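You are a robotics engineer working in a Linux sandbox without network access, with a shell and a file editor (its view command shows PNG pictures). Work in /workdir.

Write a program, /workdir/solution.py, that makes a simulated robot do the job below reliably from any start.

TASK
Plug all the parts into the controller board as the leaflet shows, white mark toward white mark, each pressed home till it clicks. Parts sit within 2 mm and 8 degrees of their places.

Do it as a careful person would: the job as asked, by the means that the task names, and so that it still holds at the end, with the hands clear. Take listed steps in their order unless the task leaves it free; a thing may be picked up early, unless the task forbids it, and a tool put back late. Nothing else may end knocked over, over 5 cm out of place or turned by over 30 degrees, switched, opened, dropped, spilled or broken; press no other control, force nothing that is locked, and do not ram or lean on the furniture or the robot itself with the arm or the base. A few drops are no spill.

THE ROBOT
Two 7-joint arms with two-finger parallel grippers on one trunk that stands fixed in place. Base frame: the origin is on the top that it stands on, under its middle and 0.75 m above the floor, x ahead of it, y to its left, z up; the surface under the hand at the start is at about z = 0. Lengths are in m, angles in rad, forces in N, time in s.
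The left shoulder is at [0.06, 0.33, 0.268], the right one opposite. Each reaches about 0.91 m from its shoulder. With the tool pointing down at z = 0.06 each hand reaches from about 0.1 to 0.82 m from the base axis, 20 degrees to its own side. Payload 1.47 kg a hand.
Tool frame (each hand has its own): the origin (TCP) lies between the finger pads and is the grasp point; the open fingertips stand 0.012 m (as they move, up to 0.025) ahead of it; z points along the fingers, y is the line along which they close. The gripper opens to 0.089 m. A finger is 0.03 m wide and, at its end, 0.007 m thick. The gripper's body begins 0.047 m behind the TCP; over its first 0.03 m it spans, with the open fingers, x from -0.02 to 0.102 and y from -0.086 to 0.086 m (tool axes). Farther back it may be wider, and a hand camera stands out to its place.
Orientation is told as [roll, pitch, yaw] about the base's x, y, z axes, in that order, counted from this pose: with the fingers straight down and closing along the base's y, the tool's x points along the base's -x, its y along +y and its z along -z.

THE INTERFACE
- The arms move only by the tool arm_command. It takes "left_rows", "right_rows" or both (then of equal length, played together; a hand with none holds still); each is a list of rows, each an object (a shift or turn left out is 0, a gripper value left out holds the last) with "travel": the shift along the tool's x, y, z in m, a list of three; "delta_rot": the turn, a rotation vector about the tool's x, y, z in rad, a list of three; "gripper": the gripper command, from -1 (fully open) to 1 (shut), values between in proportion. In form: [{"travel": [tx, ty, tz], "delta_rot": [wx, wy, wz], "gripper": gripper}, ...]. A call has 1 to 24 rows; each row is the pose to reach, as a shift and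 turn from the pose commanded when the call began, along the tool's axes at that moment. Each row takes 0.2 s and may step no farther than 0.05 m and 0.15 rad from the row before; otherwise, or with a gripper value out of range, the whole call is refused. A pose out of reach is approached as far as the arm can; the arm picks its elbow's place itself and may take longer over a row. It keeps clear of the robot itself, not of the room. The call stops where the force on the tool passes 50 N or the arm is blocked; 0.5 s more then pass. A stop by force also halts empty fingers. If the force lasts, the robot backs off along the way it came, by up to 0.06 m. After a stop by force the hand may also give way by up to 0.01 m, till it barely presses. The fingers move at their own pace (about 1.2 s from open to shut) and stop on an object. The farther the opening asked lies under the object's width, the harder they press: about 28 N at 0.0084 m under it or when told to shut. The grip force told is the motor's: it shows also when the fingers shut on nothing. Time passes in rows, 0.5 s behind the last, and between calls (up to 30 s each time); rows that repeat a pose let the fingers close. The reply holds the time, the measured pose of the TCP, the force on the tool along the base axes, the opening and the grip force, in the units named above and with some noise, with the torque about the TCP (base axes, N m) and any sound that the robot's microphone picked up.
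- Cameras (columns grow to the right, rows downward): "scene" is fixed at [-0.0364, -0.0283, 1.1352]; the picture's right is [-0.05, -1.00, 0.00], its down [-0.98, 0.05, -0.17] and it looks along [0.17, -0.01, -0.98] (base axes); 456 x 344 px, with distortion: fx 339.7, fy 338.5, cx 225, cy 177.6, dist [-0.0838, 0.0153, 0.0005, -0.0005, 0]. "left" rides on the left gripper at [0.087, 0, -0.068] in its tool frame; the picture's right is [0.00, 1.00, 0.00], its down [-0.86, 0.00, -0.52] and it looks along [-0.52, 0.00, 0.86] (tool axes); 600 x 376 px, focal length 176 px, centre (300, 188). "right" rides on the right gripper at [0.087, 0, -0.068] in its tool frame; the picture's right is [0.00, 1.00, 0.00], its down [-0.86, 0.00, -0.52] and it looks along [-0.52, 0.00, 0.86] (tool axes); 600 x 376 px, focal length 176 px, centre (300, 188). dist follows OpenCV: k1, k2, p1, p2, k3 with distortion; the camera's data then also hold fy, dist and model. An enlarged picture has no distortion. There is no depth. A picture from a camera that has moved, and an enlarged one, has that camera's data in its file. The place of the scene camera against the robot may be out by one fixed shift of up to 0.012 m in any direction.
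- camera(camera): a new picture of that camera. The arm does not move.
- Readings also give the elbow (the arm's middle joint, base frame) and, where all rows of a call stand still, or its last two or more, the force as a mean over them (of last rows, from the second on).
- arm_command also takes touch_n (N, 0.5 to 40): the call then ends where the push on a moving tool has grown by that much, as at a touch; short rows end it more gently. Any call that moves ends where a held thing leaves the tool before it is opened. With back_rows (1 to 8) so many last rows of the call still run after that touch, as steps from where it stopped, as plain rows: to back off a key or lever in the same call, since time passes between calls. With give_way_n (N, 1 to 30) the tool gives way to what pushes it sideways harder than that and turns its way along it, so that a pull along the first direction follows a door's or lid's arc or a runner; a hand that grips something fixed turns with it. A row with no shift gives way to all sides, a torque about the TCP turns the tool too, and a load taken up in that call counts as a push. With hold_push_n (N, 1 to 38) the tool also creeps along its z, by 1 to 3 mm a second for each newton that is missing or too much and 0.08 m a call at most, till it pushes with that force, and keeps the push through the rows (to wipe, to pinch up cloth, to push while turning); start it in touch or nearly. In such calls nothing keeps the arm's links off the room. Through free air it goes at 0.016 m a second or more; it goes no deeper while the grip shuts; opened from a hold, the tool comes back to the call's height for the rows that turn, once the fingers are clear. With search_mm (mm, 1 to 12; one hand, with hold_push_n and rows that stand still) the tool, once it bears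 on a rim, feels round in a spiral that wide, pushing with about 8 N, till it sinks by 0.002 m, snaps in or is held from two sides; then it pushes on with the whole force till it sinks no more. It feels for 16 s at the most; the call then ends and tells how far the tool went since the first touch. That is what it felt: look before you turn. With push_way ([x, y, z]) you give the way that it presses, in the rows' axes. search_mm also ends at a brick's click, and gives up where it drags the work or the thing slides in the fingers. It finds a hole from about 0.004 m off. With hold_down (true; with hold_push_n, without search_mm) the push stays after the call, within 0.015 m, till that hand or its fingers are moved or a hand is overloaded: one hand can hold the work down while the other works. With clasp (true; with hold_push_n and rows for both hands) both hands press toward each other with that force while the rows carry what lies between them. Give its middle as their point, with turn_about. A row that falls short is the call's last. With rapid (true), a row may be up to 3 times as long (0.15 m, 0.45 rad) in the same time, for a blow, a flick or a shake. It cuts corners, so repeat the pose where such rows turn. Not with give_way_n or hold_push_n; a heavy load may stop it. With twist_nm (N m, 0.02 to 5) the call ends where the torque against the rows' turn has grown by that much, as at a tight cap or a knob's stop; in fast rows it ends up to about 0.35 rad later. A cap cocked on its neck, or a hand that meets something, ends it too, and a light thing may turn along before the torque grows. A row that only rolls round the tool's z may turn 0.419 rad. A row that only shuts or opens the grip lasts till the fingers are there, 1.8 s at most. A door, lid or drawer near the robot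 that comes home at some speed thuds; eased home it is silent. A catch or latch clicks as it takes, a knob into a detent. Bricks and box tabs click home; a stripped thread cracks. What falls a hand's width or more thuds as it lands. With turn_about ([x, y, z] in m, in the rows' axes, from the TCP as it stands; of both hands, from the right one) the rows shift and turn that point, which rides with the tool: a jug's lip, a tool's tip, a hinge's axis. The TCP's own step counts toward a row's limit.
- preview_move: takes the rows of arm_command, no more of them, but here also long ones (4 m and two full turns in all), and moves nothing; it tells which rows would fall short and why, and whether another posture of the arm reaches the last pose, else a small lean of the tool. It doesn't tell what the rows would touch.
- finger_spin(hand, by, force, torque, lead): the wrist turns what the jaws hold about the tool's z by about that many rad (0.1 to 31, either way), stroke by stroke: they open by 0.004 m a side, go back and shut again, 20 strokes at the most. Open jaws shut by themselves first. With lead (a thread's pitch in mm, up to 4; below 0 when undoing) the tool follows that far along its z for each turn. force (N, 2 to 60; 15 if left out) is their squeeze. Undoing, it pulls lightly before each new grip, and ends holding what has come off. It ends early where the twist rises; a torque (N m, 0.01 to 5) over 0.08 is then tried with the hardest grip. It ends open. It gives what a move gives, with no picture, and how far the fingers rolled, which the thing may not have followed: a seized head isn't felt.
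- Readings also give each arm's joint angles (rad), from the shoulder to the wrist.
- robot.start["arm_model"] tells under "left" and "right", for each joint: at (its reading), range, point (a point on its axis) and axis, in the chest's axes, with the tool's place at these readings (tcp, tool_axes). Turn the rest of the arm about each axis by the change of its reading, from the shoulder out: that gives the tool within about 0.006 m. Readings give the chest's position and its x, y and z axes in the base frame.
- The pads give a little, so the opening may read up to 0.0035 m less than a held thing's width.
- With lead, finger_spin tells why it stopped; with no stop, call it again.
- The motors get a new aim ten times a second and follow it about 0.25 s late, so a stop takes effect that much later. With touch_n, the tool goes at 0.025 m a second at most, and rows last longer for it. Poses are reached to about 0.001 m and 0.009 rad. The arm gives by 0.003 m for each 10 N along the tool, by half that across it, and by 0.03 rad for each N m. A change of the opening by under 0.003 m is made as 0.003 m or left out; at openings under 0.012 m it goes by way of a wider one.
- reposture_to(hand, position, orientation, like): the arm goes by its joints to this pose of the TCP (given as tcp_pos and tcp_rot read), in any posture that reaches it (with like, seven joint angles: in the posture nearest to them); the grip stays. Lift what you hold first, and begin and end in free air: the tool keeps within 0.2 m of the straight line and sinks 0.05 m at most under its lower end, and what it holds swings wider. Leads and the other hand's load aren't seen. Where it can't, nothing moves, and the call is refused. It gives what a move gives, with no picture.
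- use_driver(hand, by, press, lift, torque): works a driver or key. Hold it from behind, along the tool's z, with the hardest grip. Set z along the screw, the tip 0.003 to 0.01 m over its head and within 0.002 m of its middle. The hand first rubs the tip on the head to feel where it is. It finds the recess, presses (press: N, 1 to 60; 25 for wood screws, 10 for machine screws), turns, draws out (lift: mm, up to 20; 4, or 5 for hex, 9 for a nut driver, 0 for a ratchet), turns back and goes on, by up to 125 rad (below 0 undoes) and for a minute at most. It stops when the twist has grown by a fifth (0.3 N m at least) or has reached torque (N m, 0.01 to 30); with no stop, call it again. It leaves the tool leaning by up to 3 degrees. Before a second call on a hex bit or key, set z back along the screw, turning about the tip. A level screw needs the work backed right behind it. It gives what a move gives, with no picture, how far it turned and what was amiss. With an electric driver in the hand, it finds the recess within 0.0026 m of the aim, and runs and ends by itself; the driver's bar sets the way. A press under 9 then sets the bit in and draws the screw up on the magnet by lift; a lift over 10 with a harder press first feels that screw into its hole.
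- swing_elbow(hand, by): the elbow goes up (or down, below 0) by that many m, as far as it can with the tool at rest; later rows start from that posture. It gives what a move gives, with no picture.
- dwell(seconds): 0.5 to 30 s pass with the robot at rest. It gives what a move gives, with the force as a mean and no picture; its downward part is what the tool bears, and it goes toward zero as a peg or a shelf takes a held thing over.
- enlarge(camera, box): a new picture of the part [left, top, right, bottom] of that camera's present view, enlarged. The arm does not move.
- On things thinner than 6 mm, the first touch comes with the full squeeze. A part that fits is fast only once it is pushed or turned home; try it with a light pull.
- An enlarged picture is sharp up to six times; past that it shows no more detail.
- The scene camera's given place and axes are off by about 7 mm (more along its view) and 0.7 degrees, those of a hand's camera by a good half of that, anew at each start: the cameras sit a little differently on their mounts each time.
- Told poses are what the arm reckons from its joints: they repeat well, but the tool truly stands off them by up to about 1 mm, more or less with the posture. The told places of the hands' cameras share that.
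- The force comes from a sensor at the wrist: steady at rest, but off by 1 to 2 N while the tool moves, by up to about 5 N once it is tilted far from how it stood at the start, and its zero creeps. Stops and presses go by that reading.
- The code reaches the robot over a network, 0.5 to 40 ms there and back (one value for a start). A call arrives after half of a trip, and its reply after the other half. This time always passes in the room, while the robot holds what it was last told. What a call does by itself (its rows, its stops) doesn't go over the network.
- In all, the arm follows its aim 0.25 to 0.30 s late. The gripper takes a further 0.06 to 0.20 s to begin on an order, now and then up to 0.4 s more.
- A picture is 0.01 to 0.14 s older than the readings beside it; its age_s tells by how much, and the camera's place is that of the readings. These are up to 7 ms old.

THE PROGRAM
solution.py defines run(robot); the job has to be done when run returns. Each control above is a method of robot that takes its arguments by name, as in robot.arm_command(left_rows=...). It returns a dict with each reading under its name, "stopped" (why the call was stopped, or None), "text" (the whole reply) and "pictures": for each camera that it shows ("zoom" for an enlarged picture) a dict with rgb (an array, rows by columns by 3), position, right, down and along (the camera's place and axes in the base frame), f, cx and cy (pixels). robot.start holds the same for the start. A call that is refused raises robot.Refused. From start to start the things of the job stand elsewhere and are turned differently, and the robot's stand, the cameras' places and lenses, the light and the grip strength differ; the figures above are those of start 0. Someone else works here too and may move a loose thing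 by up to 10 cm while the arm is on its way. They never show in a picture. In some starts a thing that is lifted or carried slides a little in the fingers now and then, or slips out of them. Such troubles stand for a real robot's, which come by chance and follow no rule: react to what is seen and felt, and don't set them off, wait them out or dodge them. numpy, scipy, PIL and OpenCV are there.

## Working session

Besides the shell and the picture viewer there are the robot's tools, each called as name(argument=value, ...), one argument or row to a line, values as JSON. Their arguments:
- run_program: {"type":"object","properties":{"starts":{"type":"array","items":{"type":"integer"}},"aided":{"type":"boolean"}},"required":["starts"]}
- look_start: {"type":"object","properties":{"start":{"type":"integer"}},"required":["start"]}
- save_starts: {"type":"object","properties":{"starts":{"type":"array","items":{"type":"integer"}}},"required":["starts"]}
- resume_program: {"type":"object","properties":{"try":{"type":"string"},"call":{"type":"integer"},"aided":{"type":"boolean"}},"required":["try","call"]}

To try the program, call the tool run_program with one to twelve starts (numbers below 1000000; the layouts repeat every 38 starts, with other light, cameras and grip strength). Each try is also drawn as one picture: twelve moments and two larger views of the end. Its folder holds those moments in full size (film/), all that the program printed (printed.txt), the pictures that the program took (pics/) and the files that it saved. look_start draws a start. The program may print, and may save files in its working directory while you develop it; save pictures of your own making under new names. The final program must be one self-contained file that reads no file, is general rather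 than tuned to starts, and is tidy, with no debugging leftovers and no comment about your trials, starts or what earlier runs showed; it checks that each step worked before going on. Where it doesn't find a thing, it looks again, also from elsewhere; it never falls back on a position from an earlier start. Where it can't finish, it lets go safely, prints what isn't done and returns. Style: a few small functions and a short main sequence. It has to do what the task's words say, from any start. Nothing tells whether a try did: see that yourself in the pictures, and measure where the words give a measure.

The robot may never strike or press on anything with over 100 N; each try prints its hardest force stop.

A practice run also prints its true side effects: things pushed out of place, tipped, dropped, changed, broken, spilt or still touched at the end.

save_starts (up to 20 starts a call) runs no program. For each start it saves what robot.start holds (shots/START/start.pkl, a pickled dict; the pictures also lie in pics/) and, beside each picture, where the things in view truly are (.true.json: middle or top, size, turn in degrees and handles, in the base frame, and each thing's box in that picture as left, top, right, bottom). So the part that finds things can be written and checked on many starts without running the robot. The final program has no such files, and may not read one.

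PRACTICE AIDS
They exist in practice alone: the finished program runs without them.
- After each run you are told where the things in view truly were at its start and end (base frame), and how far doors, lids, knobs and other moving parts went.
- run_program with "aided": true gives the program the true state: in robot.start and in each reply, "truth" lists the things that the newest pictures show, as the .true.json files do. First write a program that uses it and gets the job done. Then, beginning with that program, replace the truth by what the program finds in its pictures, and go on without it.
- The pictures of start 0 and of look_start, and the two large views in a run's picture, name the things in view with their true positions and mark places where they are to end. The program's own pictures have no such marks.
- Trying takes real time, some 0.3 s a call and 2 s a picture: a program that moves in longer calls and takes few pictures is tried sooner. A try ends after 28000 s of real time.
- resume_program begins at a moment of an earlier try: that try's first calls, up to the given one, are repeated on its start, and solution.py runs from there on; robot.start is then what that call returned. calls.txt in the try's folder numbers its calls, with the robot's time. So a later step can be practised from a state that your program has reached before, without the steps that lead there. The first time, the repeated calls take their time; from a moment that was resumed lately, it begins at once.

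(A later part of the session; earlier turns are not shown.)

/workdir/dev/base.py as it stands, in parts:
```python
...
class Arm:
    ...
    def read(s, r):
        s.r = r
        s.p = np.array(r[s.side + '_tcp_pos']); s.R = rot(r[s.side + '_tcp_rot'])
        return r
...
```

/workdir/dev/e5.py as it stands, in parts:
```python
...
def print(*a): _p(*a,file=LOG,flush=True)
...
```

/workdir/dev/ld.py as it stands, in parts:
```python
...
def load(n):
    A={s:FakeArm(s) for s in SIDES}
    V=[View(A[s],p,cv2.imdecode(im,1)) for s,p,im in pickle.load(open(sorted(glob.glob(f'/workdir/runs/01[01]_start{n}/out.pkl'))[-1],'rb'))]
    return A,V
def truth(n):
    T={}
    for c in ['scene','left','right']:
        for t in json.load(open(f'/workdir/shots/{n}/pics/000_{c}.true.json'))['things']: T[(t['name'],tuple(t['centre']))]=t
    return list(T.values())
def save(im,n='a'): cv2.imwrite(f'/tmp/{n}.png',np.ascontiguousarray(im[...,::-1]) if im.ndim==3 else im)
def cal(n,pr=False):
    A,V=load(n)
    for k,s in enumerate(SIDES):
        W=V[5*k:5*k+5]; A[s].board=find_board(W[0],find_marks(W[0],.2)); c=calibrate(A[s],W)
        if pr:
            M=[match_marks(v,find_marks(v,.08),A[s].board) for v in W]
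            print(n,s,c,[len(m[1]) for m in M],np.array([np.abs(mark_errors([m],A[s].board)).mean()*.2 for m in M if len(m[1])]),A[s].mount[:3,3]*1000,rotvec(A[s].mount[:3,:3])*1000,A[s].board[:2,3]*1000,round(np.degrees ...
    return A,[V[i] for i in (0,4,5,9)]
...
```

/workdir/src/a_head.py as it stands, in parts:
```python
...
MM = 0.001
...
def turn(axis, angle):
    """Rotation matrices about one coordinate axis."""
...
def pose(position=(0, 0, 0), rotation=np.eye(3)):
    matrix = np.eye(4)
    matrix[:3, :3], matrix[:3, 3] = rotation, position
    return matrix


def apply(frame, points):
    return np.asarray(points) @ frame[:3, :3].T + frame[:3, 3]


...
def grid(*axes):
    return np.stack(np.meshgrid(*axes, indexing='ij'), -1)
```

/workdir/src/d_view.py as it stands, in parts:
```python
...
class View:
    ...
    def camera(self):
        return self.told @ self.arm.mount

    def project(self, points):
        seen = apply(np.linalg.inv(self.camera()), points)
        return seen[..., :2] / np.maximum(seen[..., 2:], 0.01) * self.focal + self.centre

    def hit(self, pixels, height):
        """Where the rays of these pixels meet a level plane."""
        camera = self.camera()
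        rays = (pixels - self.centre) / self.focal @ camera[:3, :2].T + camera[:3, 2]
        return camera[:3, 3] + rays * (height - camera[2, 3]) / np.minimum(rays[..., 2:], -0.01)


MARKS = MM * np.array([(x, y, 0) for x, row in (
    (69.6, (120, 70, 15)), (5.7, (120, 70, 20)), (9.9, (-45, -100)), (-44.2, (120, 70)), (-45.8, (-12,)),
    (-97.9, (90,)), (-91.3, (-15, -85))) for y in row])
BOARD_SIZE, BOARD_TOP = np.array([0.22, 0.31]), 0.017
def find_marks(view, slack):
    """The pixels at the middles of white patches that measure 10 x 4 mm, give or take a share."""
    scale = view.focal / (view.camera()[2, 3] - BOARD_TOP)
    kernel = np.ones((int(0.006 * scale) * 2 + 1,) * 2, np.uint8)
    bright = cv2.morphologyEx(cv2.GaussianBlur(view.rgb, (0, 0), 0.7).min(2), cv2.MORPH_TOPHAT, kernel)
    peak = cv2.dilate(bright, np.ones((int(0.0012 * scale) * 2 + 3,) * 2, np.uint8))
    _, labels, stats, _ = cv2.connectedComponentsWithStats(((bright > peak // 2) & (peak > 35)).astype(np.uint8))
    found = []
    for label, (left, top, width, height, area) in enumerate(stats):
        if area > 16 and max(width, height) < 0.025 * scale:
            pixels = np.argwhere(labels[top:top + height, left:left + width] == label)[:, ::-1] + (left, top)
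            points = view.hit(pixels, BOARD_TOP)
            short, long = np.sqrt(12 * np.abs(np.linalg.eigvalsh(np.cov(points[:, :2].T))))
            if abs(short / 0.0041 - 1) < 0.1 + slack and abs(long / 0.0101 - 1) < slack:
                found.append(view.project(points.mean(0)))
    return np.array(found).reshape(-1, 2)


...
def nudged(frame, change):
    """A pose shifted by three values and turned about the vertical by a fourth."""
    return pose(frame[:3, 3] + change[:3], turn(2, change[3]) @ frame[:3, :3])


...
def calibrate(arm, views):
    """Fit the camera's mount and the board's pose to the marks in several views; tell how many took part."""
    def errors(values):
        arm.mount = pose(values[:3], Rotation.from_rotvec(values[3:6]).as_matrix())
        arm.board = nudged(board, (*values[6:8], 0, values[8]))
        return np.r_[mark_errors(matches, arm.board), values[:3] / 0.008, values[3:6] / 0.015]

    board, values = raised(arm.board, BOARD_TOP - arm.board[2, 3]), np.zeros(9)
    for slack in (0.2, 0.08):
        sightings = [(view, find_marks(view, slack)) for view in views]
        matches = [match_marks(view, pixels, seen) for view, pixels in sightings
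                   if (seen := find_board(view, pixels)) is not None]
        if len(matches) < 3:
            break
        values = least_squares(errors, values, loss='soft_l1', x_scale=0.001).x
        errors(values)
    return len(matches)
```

View /tmp/a.png

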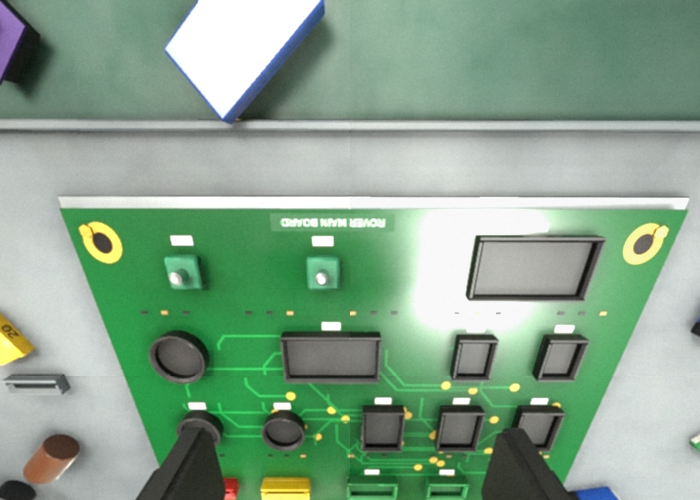

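```bash
cd /workdir && python3 - <<'E'
s=open('src/d_view.py').read()
s=s.replace("abs(short / 0.0041 - 1) < 0.1 + slack and abs(long / 0.0101 - 1) < slack","abs(short / 0.0046 - 1) < 0.12 + slack and abs(long / 0.0104 - 1) < slack").replace("(0.2, 0.08)","(0.2, 0.1)")
s=s.replace('''        return camera[:3, 3] + rays * (height - camera[2, 3]) / np.minimum(rays[..., 2:], -0.01)
''','''        return camera[:3, 3] + rays * (height - camera[2, 3]) / np.minimum(rays[..., 2:], -0.01)

    def sample(self, points):
        """The colours seen at a sheet of points; black outside the picture."""
        return cv2.remap(self.rgb, self.project(points).astype(np.float32), None, cv2.INTER_LINEAR)
''')
open('src/d_view.py','w').write(s)
E
cat > src/c_parts.py <<'E'
# ---------------------------------------------------------------- the parts' shapes (mm)
# A part's frame has its origin under the middle of its foot, z up, and the white mark toward -x.

HUES = {'blue': 220, 'green': 135, 'red': 1, 'yellow': 52, 'brown': 20, 'orange': 29, 'purple': 264, 'screen': 70}
COLOURS = ['floor', *HUES, 'white', 'black', 'metal']
Solid = namedtuple('Solid', 'colour corners patches')


def box(colour, depth, width, low, high, x=0, y=0, patches=()):
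    corners = grid([x - depth / 2, x + depth / 2], [y - width / 2, y + width / 2], [low, high])
    return Solid(COLOURS.index(colour), MM * corners.reshape(-1, 3), patches)


def drum(colour, diameter, low, high, patches=()):
    angle, z = grid(np.arange(24) * np.pi / 12, [low, high]).reshape(-1, 2).T
    return Solid(COLOURS.index(colour), MM * np.c_[np.cos(angle) * diameter / 2, np.sin(angle) * diameter / 2, z], patches)


class Kind:
    """A kind of part: its solids from the foot up, its telling colour, and how many turns of it look alike."""

    def __init__(self, name, colour, solids, turns=1, round=False):
        self.name, self.colour, self.solids, self.turns, self.round = name, COLOURS.index(colour), solids, turns, round
        self.corners = np.vstack([solid.corners for solid in solids])
        self.size = np.ptp(self.corners, axis=0)
        self.middle = np.array([0, 0, self.size[2] / 2])
        shown = [piece for solid in solids for piece in (solid, *solid.patches) if piece.colour == self.colour]
        self.spot = shown[-1].corners.mean(0)
        sides = [0] if round else np.arange(4 // turns) * np.pi / 2
        self.rests = [np.eye(3), *(self.settle(turn(2, side)) for side in sides), turn(1, np.pi)]

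    def settle(self, roll):
        """How the part lies on one of its sides."""
        leans = turn(1, np.radians(np.arange(-95, -84.9, 0.5))) @ roll
        return leans[np.argmax(((self.corners - self.middle) @ leans[:, 2].T).min(0))]

    def resting(self, rotation, x, y, floor):
        """The pose in which the part, turned so, has its middle over a point and rests on a level."""
        shift = -rotation @ self.middle
        return pose((x + shift[0], y + shift[1], floor - (self.corners @ rotation[2]).min()), rotation)


def plug(ways):
    width = 0.8 + 7.6 * ways
    holes = [box('black', 0, 4.5, 11.5, 16.5, 7.5, 7.5 * (k - (ways - 1) / 2)) for k in range(ways)]
    screws = [box('metal', 4, 4, 23.7, 23.7, 1.5, 7.5 * (k - (ways - 1) / 2)) for k in range(ways)]
    mark = box('white', 4, 11, 23.7, 23.7, -5.3)
    return Kind(f'{ways}-way plug', 'green', [box('green', 12, width - 1.3, 0, 8),
                                              box('green', 15, width, 8, 23.7, patches=[mark, *holes, *screws])])


def fuse(colour):
    blades = [box('metal', 2, 8, 0, 9, y=y) for y in (-8.5, 8.5)]
    return Kind(f'{colour} fuse', colour, [*blades, box(colour, 10, 29.5, 28, 31), box(colour, 8, 28.5, 9, 28)], turns=2)


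PLUGS, FUSES = [plug(ways) for ways in (2, 3, 4)], [fuse('yellow'), fuse('red')]
RELAY = Kind('relay', 'blue', [box('black', 27, 21, 0, 7),
                               box('blue', 28, 22, 7, 33.5, patches=[box('white', 4, 13, 33.5, 33.5, -10.5)])])
CAPACITOR = Kind('capacitor', 'brown', [drum('brown', 21.8, 0, 35, [
    drum('metal', 17, 35, 35), box('white', 5, 6.5, 35, 35, -8.3), box('white', 0, 6, 2, 34, -10.9)])], round=True)
DRIVER = Kind('motor driver', 'red', [box('black', 21, 15.5, 0, 8),
                                      box('red', 23, 17, 8, 10, patches=[box('white', 4, 12, 10, 10, -9)]),
                                      box('red', 16, 15, 10, 22.6, 1.8)])
BUZZER = Kind('buzzer', 'black', [drum('black', 24.7, 0, 19, [drum('yellow', 5, 19, 19)])], turns=12, round=True)
PROCESSOR = Kind('processor', 'purple', [
    box('black', 24, 50, 0, 9), box('purple', 27, 53, 9, 11, patches=[box('white', 4.5, 14.5, 11, 11, -11)]),
    box('metal', 18, 22, 11, 15, y=9), box('metal', 8, 8, 11, 15, y=-21.5)])
KNOB = Kind('knob', 'orange', [drum('orange', 20.7, 0, 18, [box('white', 9, 3, 18, 18, -5.5)])], round=True)
DISPLAY = Kind('display', 'screen', [box('black', 27, 54, 0, 8), box('blue', 31, 57.5, 8, 17.7, patches=[
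    box('screen', 19, 50, 17.7, 17.7, 3), box('white', 4, 14, 17.7, 17.7, -12)])])

# The sockets in the leaflet's order: the kind of part and its place in the board's frame (mm).
Socket = namedtuple('Socket', 'kind x y')
SOCKETS = [Socket(kind, x, y) for kind, x, row in (
    (PLUGS[0], 81.5, [120]), (PLUGS[1], 81.5, [70]), (PLUGS[2], 81.5, [15]), (FUSES[0], 81.5, [-48]),
    (FUSES[1], 81.5, [-102]), (RELAY, 25.2, [120, 70, 20]), (CAPACITOR, 27.1, [-45, -100]), (DRIVER, -27.6, [120, 70]),
    (BUZZER, -27.6, [-100]), (PROCESSOR, -27.6, [-12]), (KNOB, -76.3, [-15, -85]), (DISPLAY, -78.3, [90])) for y in row]


E
cat > /tmp/t.py <<'E'
exec(open('dev/ld.py').read())
for k in PLUGS+FUSES+[RELAY,DRIVER,CAPACITOR,PROCESSOR]: print(k.name,[round(np.degrees(np.arccos(r[2,2])),1) for r in k.rests])
D={}
for n in (1,7,10,19,28,30):
    A,V=cal(n); D[n]=(A,V)
    for v in V:
        B=v.arm.board
        tr=v.sample(apply(B,grid(np.arange(-.1,.1,.003),np.r_[-.35:-.17:.003,.17:.35:.003],[-.012])[:,:,0])).reshape(-1,3); tr=np.median(tr[tr.max(1)>0],0)
        tb=v.sample(apply(B,grid(np.arange(-.2,-.15,.003),np.r_[-.4:.4:.003],[-.017])[:,:,0])).reshape(-1,3); tb=np.median(tb[tb.max(1)>0],0)
        w=tr/tr.mean(); hsv=lambda c:cv2.cvtColor((c/w/255).astype('f4').reshape(-1,1,3),cv2.COLOR_RGB2HSV)[:,0]
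        t=v.sample(apply(B,grid(np.r_[-.3:-.15:.003],np.r_[-.5:.5:.003],[-.017])[:,:,0])).reshape(-1,3); t=hsv(t); t=t[(t[:,1]>.1)&(abs(t[:,0]-150)<40)]
        g=np.vstack([hsv(v.sample(np.array(x['centre'])+grid(np.r_[-.005:.005:.0005],np.r_[-.005:.005:.0005],[0])[:,:,0])) for x in truth(n) if 'terminal' in x['name']]); g=g[g[:,1]>.1]
        print(n,tr,hsv(tb)[0],np.percentile(t[:,:2],[3,97],axis=0).T.ravel(),'plug',np.percentile(g,[10,50,90],axis=0).T.ravel())
pickle.dump(D,open('/tmp/D.pkl','wb'))
E
python3 /tmp/t.py
```

```text
2-way plug [np.float64(0.0), np.float64(90.0), np.float64(90.0), np.float64(90.0), np.float64(90.0), np.float64(180.0)]
3-way plug [np.float64(0.0), np.float64(90.0), np.float64(90.0), np.float64(90.0), np.float64(90.0), np.float64(180.0)]
4-way plug [np.float64(0.0), np.float64(90.0), np.float64(90.0), np.float64(90.0), np.float64(90.0), np.float64(180.0)]
yellow fuse [np.float64(0.0), np.float64(87.0), np.float64(88.5), np.float64(180.0)]
red fuse [np.float64(0.0), np.float64(87.0), np.float64(88.5), np.float64(180.0)]
relay [np.float64(0.0), np.float64(90.0), np.float64(90.0), np.float64(90.0), np.float64(90.0), np.float64(180.0)]
motor driver [np.float64(0.0), np.float64(95.0), np.float64(94.5), np.float64(95.0), np.float64(94.5), np.float64(180.0)]
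capacitor [np.float64(0.0), np.float64(90.0), np.float64(180.0)]
processor [np.float64(0.0), np.float64(85.0), np.float64(85.0), np.float64(85.0), np.float64(85.0), np.float64(180.0)]
1 [146. 150. 147.] [137.33   0.21   0.42] [125.33 146.85   0.12   0.33] plug [117.26 130.55 134.74   0.25   0.44   0.6    0.47   0.86   0.89]
1 [141. 145. 143.] [136.24   0.19   0.44] [122.45 143.94   0.11   0.29] plug [108.5  127.53 130.28   0.23   0.41   0.53   0.41   0.74   0.8 ]
1 [114. 120. 121.] [137.63   0.23   0.38] [127.2  147.47   0.13   0.34] plug [121.45 131.85 133.29   0.31   0.51   0.59   0.31   0.69   0.77]
1 [131. 136. 137.] [143.32   0.26   0.4 ] [132.55 148.68   0.14   0.34] plug [125.91 132.03 133.61   0.39   0.53   0.6    0.33   0.71   0.82]
7 [160. 168. 166.] [141.78   0.18   0.49] [130.76 149.59   0.12   0.32] plug [126.85 131.74 134.63   0.23   0.41   0.57   0.58   0.86   0.9 ]
7 [155. 163. 161.] [140.47   0.16   0.5 ] [130.57 149.     0.12   0.32] plug [119.81 130.32 134.44   0.19   0.35   0.55   0.63   0.88   0.95]
7 [157. 171. 171.] [145.12   0.24   0.47] [135.39 148.67   0.14   0.32] plug [131.15 133.66 136.09   0.44   0.54   0.68   0.44   0.83   0.87]
7 [145. 157. 156.] [146.66   0.25   0.42] [137.33 150.53   0.14   0.34] plug [122.66 131.29 133.21   0.24   0.39   0.47   0.41   0.82   0.83]
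10 [149. 153. 151.] [140.04   0.2    0.46] [133.51 149.62   0.14   0.35] plug [127.74 133.17 134.57   0.38   0.54   0.6    0.41   0.84   0.91]
10 [140. 144. 142.] [142.66   0.21   0.44] [134.53 147.69   0.14   0.31] plug [128.65 131.54 134.84   0.38   0.51   0.62   0.53   0.77   0.87]
10 [204. 211. 208.] [135.66   0.17   0.58] [130.42 148.74   0.13   0.34] plug [127.29 133.68 138.43   0.33   0.48   0.56   0.6    0.96   0.98]
10 [203. 208. 205.] [147.07   0.22   0.55] [130.75 148.63   0.13   0.31] plug [128.6  134.19 138.69   0.35   0.43   0.54   0.57   0.93   0.99]
19 [145. 152. 149.] [139.43   0.17   0.4 ] [119.97 147.51   0.11   0.34] plug [124.25 131.58 132.92   0.26   0.51   0.57   0.47   0.77   0.86]
19 [135. 140. 138.] [140.8    0.17   0.41] [130.47 146.88   0.12   0.34] plug [126.28 131.45 132.6    0.3    0.51   0.61   0.45   0.76   0.81]
19 [152. 159. 158.] [143.91   0.2    0.45] [129.72 149.18   0.14   0.33] plug [120.08 131.25 133.43   0.28   0.48   0.58   0.35   0.84   0.9 ]
19 [143. 150. 149.] [145.04   0.25   0.43] [131.71 149.16   0.14   0.33] plug [122.26 129.81 131.99   0.29   0.45   0.55   0.44   0.84   0.88]
28 [129. 133. 129.] [138.79   0.16   0.39] [125.23 147.91   0.11   0.3 ] plug [126.17 131.49 133.61   0.26   0.39   0.53   0.54   0.71   0.75]
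28 [138. 141. 137.] [141.67   0.17   0.44] [130.4  148.06   0.11   0.32] plug [124.26 131.47 133.61   0.31   0.45   0.54   0.41   0.74   0.78]
28 [148. 153. 148.] [139.67   0.23   0.42] [128.1  149.19   0.13   0.34] plug [128.7  132.84 133.99   0.43   0.53   0.56   0.45   0.79   0.85]
28 [135. 139. 134.] [144.23   0.28   0.37] [126.82 149.88   0.13   0.34] plug [126.46 132.6  134.36   0.33   0.49   0.62   0.39   0.73   0.8 ]
30 [133. 135. 138.] [139.22   0.17   0.41] [127.48 149.37   0.11   0.32] plug [126.13 131.22 133.46   0.3    0.46   0.59   0.4    0.75   0.8 ]
30 [129. 130. 134.] [137.88   0.17   0.42] [126.12 148.36   0.12   0.34] plug [122.63 131.99 133.63   0.26   0.51   0.61   0.43   0.74   0.8 ]
30 [128. 137. 144.] [143.33   0.25   0.39] [128.2  150.87   0.14   0.36] plug [128.04 131.91 133.69   0.37   0.53   0.58   0.32   0.75   0.8 ]
30 [130. 138. 146.] [145.61   0.3    0.38] [125.35 150.56   0.13   0.36] plug [126.58 130.62 133.67   0.33   0.46   0.59   0.5    0.79   0.82]
```

```bash
cd /workdir && python3 - <<'E'
s=open('src/c_parts.py').read()
s=s.replace("np.arange(-95, -84.9, 0.5)","np.arange(-115, -65, 0.5)")
s=s.replace('''        return pose((x + shift[0], y + shift[1], floor - (self.corners @ rotation[2]).min()), rotation)
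''','''        return pose((x + shift[0], y + shift[1], floor - (self.corners @ rotation[2]).min()), rotation)

    def alike(self, first, second):
        """Whether two poses are turned so much the same that they call for the same handling."""
        across, upright = first[:3, 0] @ second[:3, 0], first[2, 2] > 0.7
        if first[:3, 2] @ second[:3, 2] < 0.9:
            return False
        if upright and self.turns == 1:
            return across > 0.9
        return self.round or abs(across) > 0.9
''')
open('src/c_parts.py','w').write(s)
s=open('src/d_view.py').read()
a=s.index('    def sample'); b=s.index('MARKS =')
s=s[:a]+'''    def sample(self, points):
        """The colours seen at a sheet of points; black outside the picture and behind the open gripper."""
        pixels = self.project(points).astype(np.float32)
        rgb = cv2.remap(cv2.GaussianBlur(self.rgb, (0, 0), 0.7), pixels, None, cv2.INTER_LINEAR)
        aside, down = np.abs(pixels[..., 0] - self.centre[0]) / self.focal, (pixels[..., 1] - self.centre[1]) / self.focal
        rgb[(down > 0.72) | (down > 0.14) & (aside > 0.28) & (aside < 0.35 + 1.5 * down)] = 0
        return rgb


'''+s[b:]
open('src/d_view.py','w').write(s)
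E
cat > src/e_find.py <<'E'
# ---------------------------------------------------------------- telling colours

def ramp(value, zero, one):
    return np.clip((value - zero) / (one - zero), 0, 1)


def white_balance(view, board):
    """The camera's colour cast, taken from the grey tray on both sides of the board."""
    spots = grid(np.r_[-0.1:0.1:0.004], np.r_[-0.35:-0.17:0.004, 0.17:0.35:0.004], [-0.012])[:, :, 0]
    rgb = view.sample(apply(board, spots))
    grey = np.median(rgb[rgb.any(2)], axis=0)
    return grey / grey.mean()


def read_colours(view, points):
    """How much each of a sheet of points looks like each colour, like the tray and like the table (0 to 1)."""
    rgb = view.sample(points)
    hue, saturation, value = cv2.split(cv2.cvtColor((rgb / view.arm.cast / 255).astype(np.float32), cv2.COLOR_RGB2HSV))
    tinted, shown = ramp(saturation, 0.07, 0.15), rgb.any(2)
    as_tray = np.where(shown, value * (1 + 0.38 * tinted), np.median(value[shown]) if shown.any() else 0.5)
    shrink = np.linalg.norm(points[0, 1] - points[0, 0]) / 0.005
    coarse = cv2.resize(np.uint8(150 * as_tray), None, fx=shrink, fy=shrink, interpolation=cv2.INTER_AREA)
    light = np.maximum(cv2.resize(cv2.medianBlur(coarse, 25), value.shape[::-1]) / np.float32(150), 0.15)
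    bright, glaring = value / light, np.clip(0.97 / light, 1.06, 1.3)
    vivid = ramp(saturation, 0.1, 0.2) * ramp(saturation * bright, 0.04, 0.09)
    looks = {name: vivid * ramp(np.abs((hue - own + 180) % 360 - 180), 19, 9) for name, own in HUES.items()}
    looks['green'] *= np.maximum(ramp(saturation * bright, 0.25, 0.36), ramp(saturation, 0.4, 0.52))
    looks['white'] = ramp(saturation, 0.18, 0.08) * ramp(bright, (1 + glaring) / 2, glaring)
    looks['black'] = ramp(bright, 0.75, 0.5) * ramp(saturation * bright, 0.09, 0.04)
    looks['tray'] = (1 - tinted) * ramp(bright, 0.5, 0.75) * (1 - looks['white'])
    looks['table'] = tinted * ramp(np.abs(hue - 142), 40, 25) * ramp(bright, 0.2, 0.35) * (1 - looks['green'])
    return {name: share * shown for name, share in looks.items()}


def colour_scores(looks):
    """What a point adds to a match if the part shows this or that of COLOURS there."""
    white, black, tray, table = (looks[name] for name in ('white', 'black', 'tray', 'table'))
    coloured = np.max([looks[name] for name in HUES], axis=0)
    return np.stack([0 * white, *(1.4 * looks[name] - 0.4 * coloured + 0.3 * white - 0.7 * (tray + table) for name in HUES),
                     1.6 * white - coloured - 0.7 * table - 0.2 * tray,
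                     black - 0.6 * coloured - 0.7 * table - 0.35 * tray,
                     0.7 * white + 0.2 * black - 0.6 * coloured - 0.7 * table - 0.1 * tray]).astype(np.float32)


# ---------------------------------------------------------------- matching shapes to pictures

def sheet(corner, shape, grain):
    """A level grid of points, rows along x and columns along y."""
    return corner + grain * grid(np.arange(shape[0]), np.arange(shape[1]), [0])[:, :, 0]


class Patch:
    """What one view shows round a point, laid flat at that point's height."""

    def __init__(self, view, point, grain, radius=0.056):
        self.eye, self.grain, self.corner = view.camera()[:3, 3], grain, point - (radius, radius, 0)
        self.shape = (int(2 * radius / grain),) * 2
        self.looks = read_colours(view, sheet(self.corner, self.shape, grain))
        self.scores = colour_scores(self.looks).reshape(len(COLOURS), -1)
        self.weight = (grain / MM) ** 2 * (self.eye[2] - point[2]) / np.linalg.norm(self.eye - point)

    def draw(self, kind, placed):
        """The colour that the part, so placed, would show at each point."""
        eye = (self.eye - placed[:3, 3]) @ placed[:3, :3]
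        canvas = np.zeros(self.shape, np.uint8)
        for solid in sorted(kind.solids, key=lambda solid: -abs(solid.corners[:2, 2].mean() - eye[2])):
            for piece in (solid, *(patch for patch in solid.patches if faces(patch.corners, eye))):
                rays = apply(placed, piece.corners) - self.eye
                flat = self.eye + rays * (self.corner[2] - self.eye[2]) / rays[:, 2:] - self.corner
                outline = cv2.convexHull(np.int32(flat[:, 1::-1] * (16 / self.grain), order='C'))
                cv2.fillConvexPoly(canvas, outline, piece.colour, shift=4)
        return canvas.ravel()

    def score(self, kind, placed):
        """The area, in square mm, that speaks for the part being so placed, less what speaks against it."""
        canvas = self.draw(kind, placed)
        covered = np.flatnonzero(canvas)
        return self.weight * self.scores[canvas[covered], covered].sum()


def faces(corners, eye):
    """Whether a flat patch, on a part's top or on one of its x faces, is turned toward the eye."""
    (x, _, low), high = corners[0], corners[1, 2]
    return eye[2] > high if low == high else (eye[0] - x) * x > 0


def refine(kind, patches, start, step, uneven=False):
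    """The best matching pose near a start, and its score; on uneven ground the part may also rise and lean."""
    middle = apply(start, kind.middle)

    def moved(values):
        x, y, yaw, z, *lean = np.r_[values, np.zeros(3)][:6] * MM
        return (pose(middle + (x, y, z), Rotation.from_rotvec(50 * np.r_[lean, yaw]).as_matrix()) @ pose(-middle) @ start)

    def cost(values):
        return 0.6 * (values[3:] ** 2).sum() - np.mean([patch.score(kind, moved(values)) for patch in patches])

    count = 6 if uneven else 3
    found = minimize(cost, np.zeros(count), method='Nelder-Mead', options={
        'initial_simplex': np.vstack([np.zeros(count), step * np.eye(count)]), 'xatol': step / 12, 'fatol': 10})
    return -found.fun, moved(found.x)


def match(kind, patches, spot, floor):
    """The ways in which a part may rest with its telling colour over a spot: (score, pose), best first."""
    guesses = []
    for rest, yaw in product(kind.rests, np.arange(24) * np.pi / 12):
        rotation = turn(2, yaw) @ rest
        placed = kind.resting(rotation, *(spot - rotation @ (kind.spot - kind.middle))[:2], floor)
        guesses.append((sum(patch.score(kind, placed) for patch in patches), placed))
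    return distinct(kind, [refine(kind, patches, placed, 2) for _, placed in distinct(kind, guesses)[:8]])


def distinct(kind, matches):
    kept = []
    for score, placed in sorted(matches, key=lambda entry: -entry[0]):
        if not any(kind.alike(placed, other) for _, other in kept):
            kept.append((score, placed))
    return kept


# ---------------------------------------------------------------- the map of the table

CORNER, CELLS = np.array([-0.15, -1.0, 0]), (1000, 2000)
TRAY_SIZE, TRAY_FLOOR, TRAY_RIM = np.array([0.277, 0.818]), 0.005, 0.009
HOLDERS = [(0, -0.2055), (-0.0845, -0.3545)]
ROBOT_FEET = [((0.06, 0.33), 0.06, 0.34), ((0.06, -0.33), 0.06, 0.34), ((-0.03, 0), 0.06, 0.34), ((0.03, 0), 0.045, 0.11)]


def cells(points):
    """The map's row and column under each point."""
    index = np.clip(np.rint((points[..., :2] - CORNER[:2]) / MM).astype(int), 0, np.subtract(CELLS, 1))
    return index[..., 0], index[..., 1]


def stamp(heights, points, height):
    """Raise the map to a height within the outline of some points."""
    outline = cv2.convexHull(np.int32(np.c_[cells(points)][:, ::-1], order='C'))
    left, top, width, depth = cv2.boundingRect(outline)
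    window = heights[top:top + depth, left:left + width]
    np.maximum(window, cv2.fillConvexPoly(np.zeros_like(window), outline - (left, top), height), out=window)


def rectangle(frame, size, middle=(0, 0)):
    return apply(frame, np.c_[middle + np.array([(1, 1), (1, -1), (-1, -1), (-1, 1)]) * size / 2, np.zeros(4)])


def find_tray(table, board):
    """The pose at which the tray's outline has the table's colour just outside it and not just inside."""
    def outline(size):
        corners = rectangle(np.eye(4), size)
        return np.linspace(corners, np.roll(corners, 1, axis=0), 60).reshape(-1, 3)

    def contrast(frame):
        return table[cells(apply(frame, outer))].mean() - table[cells(apply(frame, inner))].mean()

    outer, inner, tray = outline(TRAY_SIZE + 0.006), outline(TRAY_SIZE - 0.006), board
    for step, count in ((0.004, 6), (0.001, 3)):
        steps = step * np.arange(-count, count + 1)
        tray = max((nudged(tray, (x, y, 0, 2 * yaw)) for x, y, yaw in product(steps, repeat=3)), key=contrast)
    return tray


def overview(views, height, names):
    """How much each second cell of the map looks like the named colours, in each view."""
    points = sheet(CORNER + (0, 0, height), np.array(CELLS) // 2, 2 * MM)
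    seen = [read_colours(view, points) for view in views]
    return {name: np.array([looks[name] for looks in seen]) for name in names}


def disc(radius):
    return cv2.getStructuringElement(cv2.MORPH_ELLIPSE, (2 * radius + 1,) * 2)


def map_ground(views, board):
    """The heights of all that is no part and not the board, and where table or tray lie open."""
    table = cv2.resize(overview(views, 0.004, ['table'])['table'], None) if False else overview(views, 0.004, ['table'])['table']
    table = np.float32([cv2.resize(cv2.blur(layer, (3, 3)), CELLS[::-1]) for layer in table])
    tray = find_tray(table.mean(0), board)
    heights = np.zeros(CELLS, np.float32)
    stamp(heights, rectangle(tray, TRAY_SIZE + 0.002), TRAY_RIM)
    level = cv2.morphologyEx(np.uint8(table.max(0) > 0.6), cv2.MORPH_OPEN, disc(4)) | (heights > 0)
    labels = cv2.connectedComponents(level)[1]
    level = cv2.morphologyEx(np.uint8(labels == labels[cells(tray[:3, 3])]), cv2.MORPH_CLOSE, disc(28))
    heights[cv2.erode(np.uint8(heights > 0), np.ones((15, 15), np.uint8)) > 0] = TRAY_FLOOR
    for holder in HOLDERS:
        stamp(heights, rectangle(tray, (0.013, 0.037), holder), 0.017)
    # What else stands on the table is taken for a steep slope that goes on rising away from the robot.
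    standing = cv2.fillConvexPoly(np.zeros_like(level), cv2.convexHull(cv2.findNonZero(level)), 1) > level
    standing = cv2.morphologyEx(np.uint8(standing), cv2.MORPH_OPEN, disc(12))
    depth = cv2.distanceTransform(standing, cv2.DIST_L2, 3)
    far = cells(tray[:3, 3])[0]
    depth[far:] = np.maximum.accumulate(standing[far:]).cumsum(0)
    heights = np.maximum(heights, np.minimum(2 * MM * depth + 0.01 * (depth > 0), 0.28))
    for middle, radius, height in ROBOT_FEET:
        stamp(heights, middle + radius * turn(2, np.arange(24) * np.pi / 12)[:, :2, 0], height)
    return heights, (level > 0) & (heights < 0.02)


def colour_spots(shares, allowed):
    """The middles of the blobs of one colour that the views agree on."""
    blobs = cv2.GaussianBlur(shares.mean(0), (0, 0), 3)
    peaks = np.argwhere((blobs == cv2.dilate(blobs, disc(9))) & (blobs > 0.2) & allowed[::2, ::2])
    for peak in sorted(peaks, key=lambda peak: -blobs[tuple(peak)])[:10]:
        near = np.clip(peak + grid(np.arange(-12, 13), np.arange(-12, 13)).reshape(-1, 2), 0, np.subtract(blobs.shape, 1))
        weights = np.maximum(blobs[tuple(near.T)] - blobs[tuple(peak)] / 2, 0)
        yield CORNER + (*(2 * MM * weights @ near / weights.sum()), 0.015)


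E
sed -i "s/    table = cv2.resize(overview(views, 0.004, \['table'\])\['table'\], None) if False else overview/    table = overview/" src/e_find.py
cat > /tmp/t.py <<'E'
exec(open('dev/ld.py').read())
D={};o=[]
for n in (1,7,10,19,28,30):
    A,V=cal(n); B=A['right'].board
    for a in A.values(): a.cast=white_balance([v for v in V if v.arm is a][0],B)
    t=time.time(); H,F=map_ground(V,B); print(time.time()-t); D[n]=(A,V,H,F)
    im=V[2].sample(sheet(CORNER,(500,1000),.002)); 
    h=cv2.applyColorMap(np.uint8(np.sqrt(H[::2,::2]/.34)*255),cv2.COLORMAP_JET)[...,::-1]
    o.append(np.uint8(im*.55+h*.35+F[::2,::2,None]*25)[40:,100:900][::-1,::-1])
pickle.dump(D,open('/tmp/D.pkl','wb'))
save(np.vstack([np.hstack(o[i:i+2]) for i in (0,2,4)]))
E
python3 /tmp/t.py
```

```text
Traceback (most recent call last):
  File "/tmp/t.py", line 6, in <module>
    t=time.time(); H,F=map_ground(V,B); print(time.time()-t); D[n]=(A,V,H,F)
                       ~~~~~~~~~~^^^^^
  File "/workdir/src/e_find.py", line 181, in map_ground
    stamp(heights, rectangle(tray, TRAY_SIZE + 0.002), TRAY_RIM)
    ~~~~~^^^^^^^^^^^^^^^^^^^^^^^^^^^^^^^^^^^^^^^^^^^^^^^^^^^^^^^
  File "/workdir/src/e_find.py", line 138, in stamp
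    outline = cv2.convexHull(np.int32(np.c_[cells(points)][:, ::-1], order='C'))
                             ~~~~~~~~^^^^^^^^^^^^^^^^^^^^^^^^^^^^^^^^^^^^^^^^^^
TypeError: function takes at most 1 argument (2 given)
```

View /tmp/a.png

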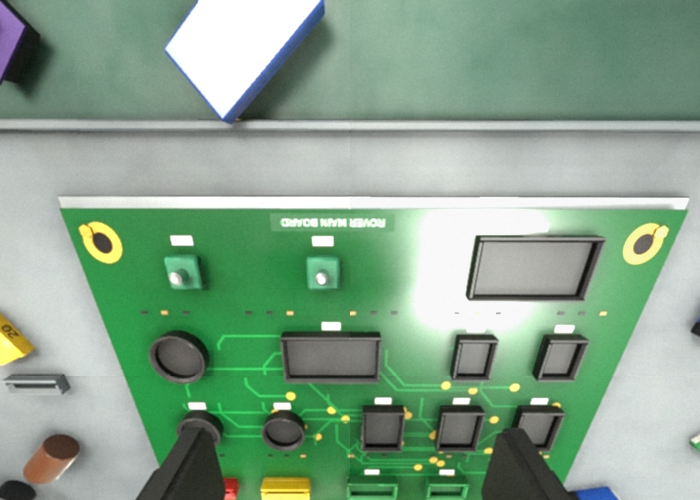

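```bash
cd /workdir && sed -i "s/np.int32(np.c_\[cells(points)\]\[:, ::-1\], order='C')/np.c_[cells(points)[::-1]].astype(np.int32)/; s/np.int32(flat\[:, 1::-1\] \* (16 \/ self.grain), order='C')/(flat[:, 1::-1] * (16 \/ self.grain)).astype(np.int32)/" src/e_find.py && python3 /tmp/t.py
```

```text
0.77691650390625
0.7589449882507324
0.7483913898468018
0.7118330001831055
0.734020471572876
0.7502613067626953
```

View /tmp/a.png

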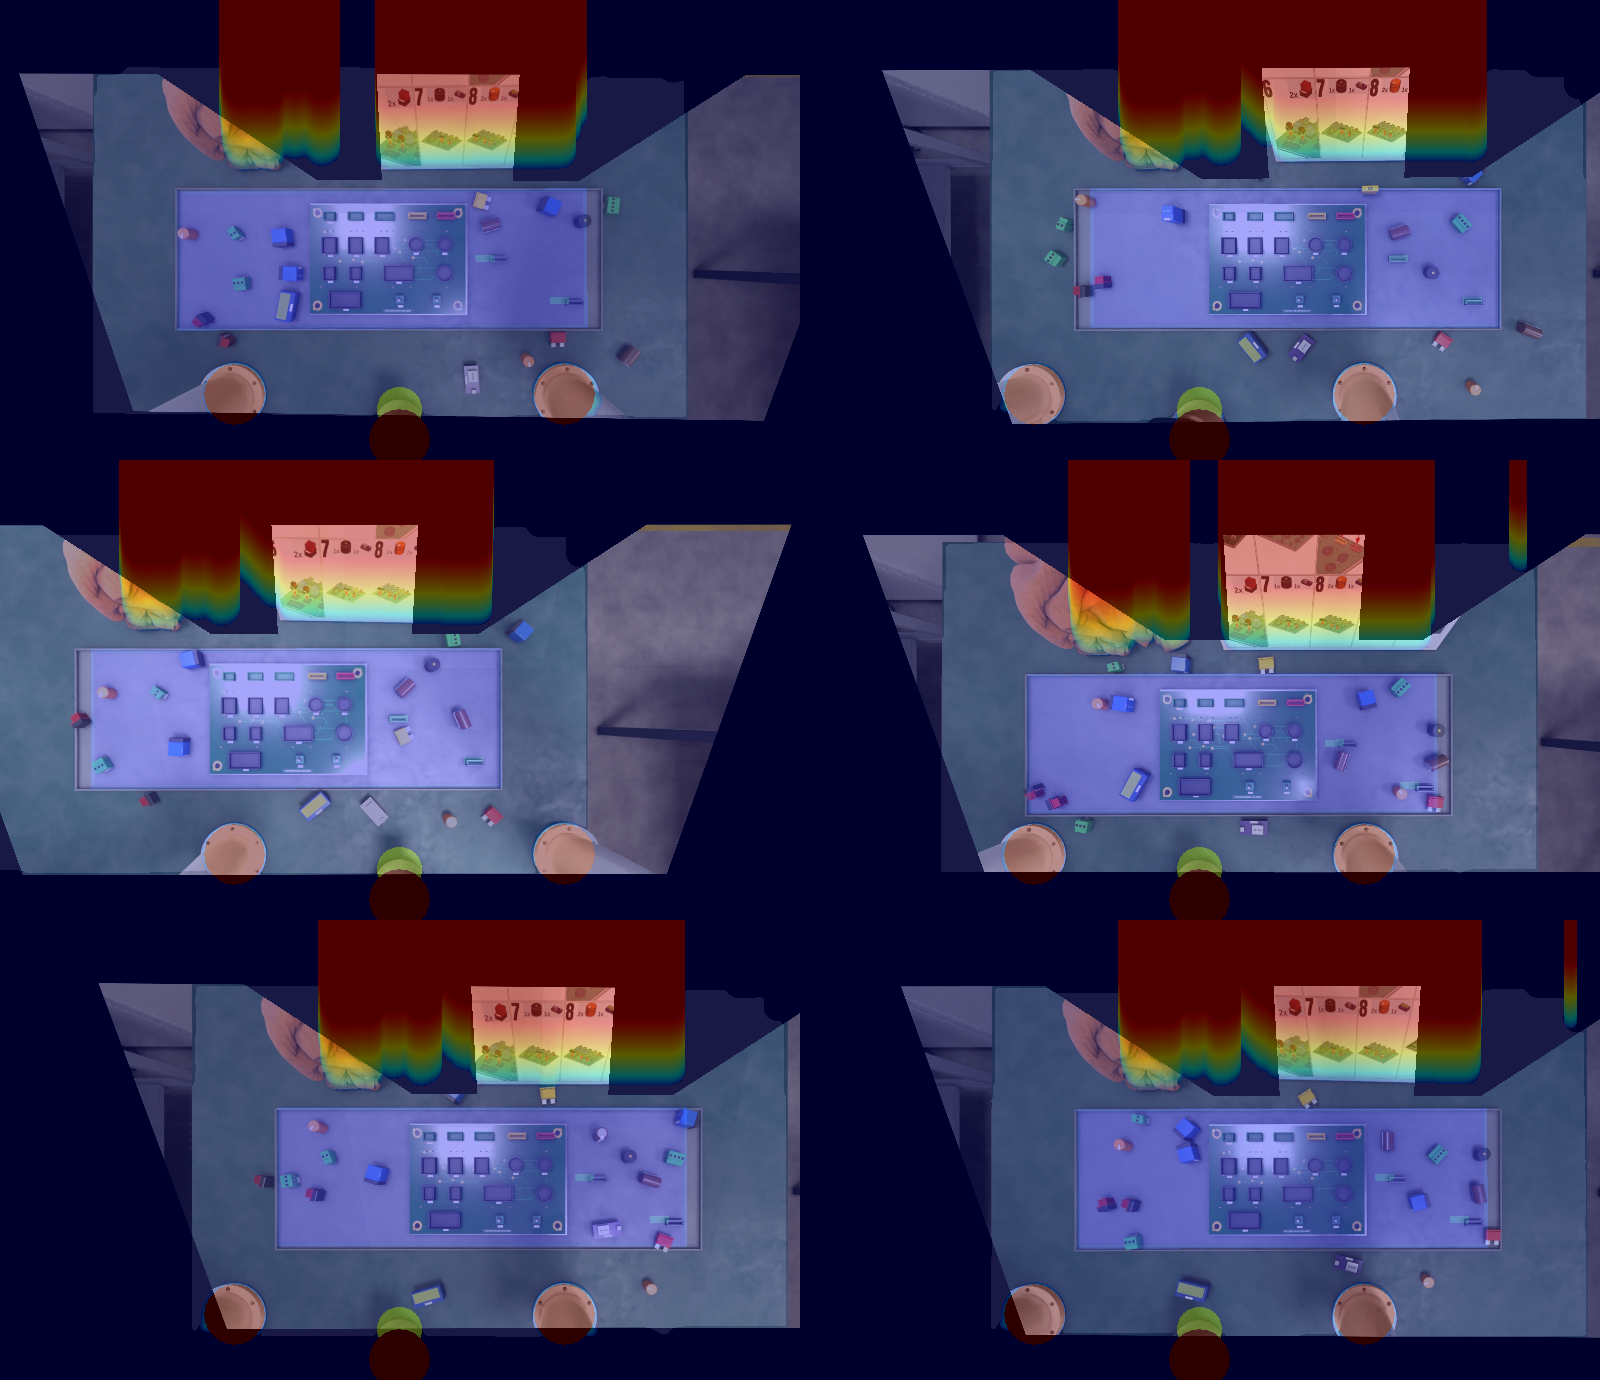

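```bash
cd /workdir && cat > /tmp/t2.py <<'E'
exec(open('dev/ld.py').read())
D=pickle.load(open('/tmp/D.pkl','rb'))
for n,(A,V,H,F) in D.items():
    r=[]
    for v,g in ((V[1],1),(V[3],-1)):
        y=g*np.arange(.39,.46,.0005); im=v.sample(apply(v.arm.board,grid(np.r_[-.1:.1:.001],y,[-.008])[:,:,0])).astype('f4'); s=np.median(1-im.min(2)/im.max(2).clip(1),0); r.append(y[np.argmax(np.diff(s))]*1e3)
    for v,g in ((V[0],1),(V[2],-1)):
        y=g*np.arange(.125,.19,.0005); im=v.sample(apply(v.arm.board,grid(np.r_[-.1:.1:.001],y,[0])[:,:,0])).astype('f4'); s=np.median(1-im.min(2)/im.max(2).clip(1),0); r.append(y[np.argmin(np.diff(s))]*1e3)
    for v,g in ((V[0],1),(V[2],-1)):
        x=g*np.arange(.09,.13,.0005); im=v.sample(apply(v.arm.board,grid(x,np.r_[-.1:.1:.001],[0])[:,:,0])).astype('f4'); s=np.median(1-im.min(2)/im.max(2).clip(1),1); r.append(x[np.argmin(np.diff(s))]*1e3)
    print(n,np.array(r))
E
python3 /tmp/t2.py
```

```text
1 [ 429.5 -410.   159.5 -139.5  103.5 -105. ]
7 [ 429.  -410.5  160.5 -139.   103.5 -105. ]
10 [ 429.5 -410.   159.5 -139.    91.  -104.5]
19 [ 430.  -409.5  159.5 -139.5  104.  -105. ]
28 [ 429.5 -410.   160.  -139.   103.5 -104.5]
30 [ 430.5 -409.5  160.5 -138.5  103.5 -105. ]
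```

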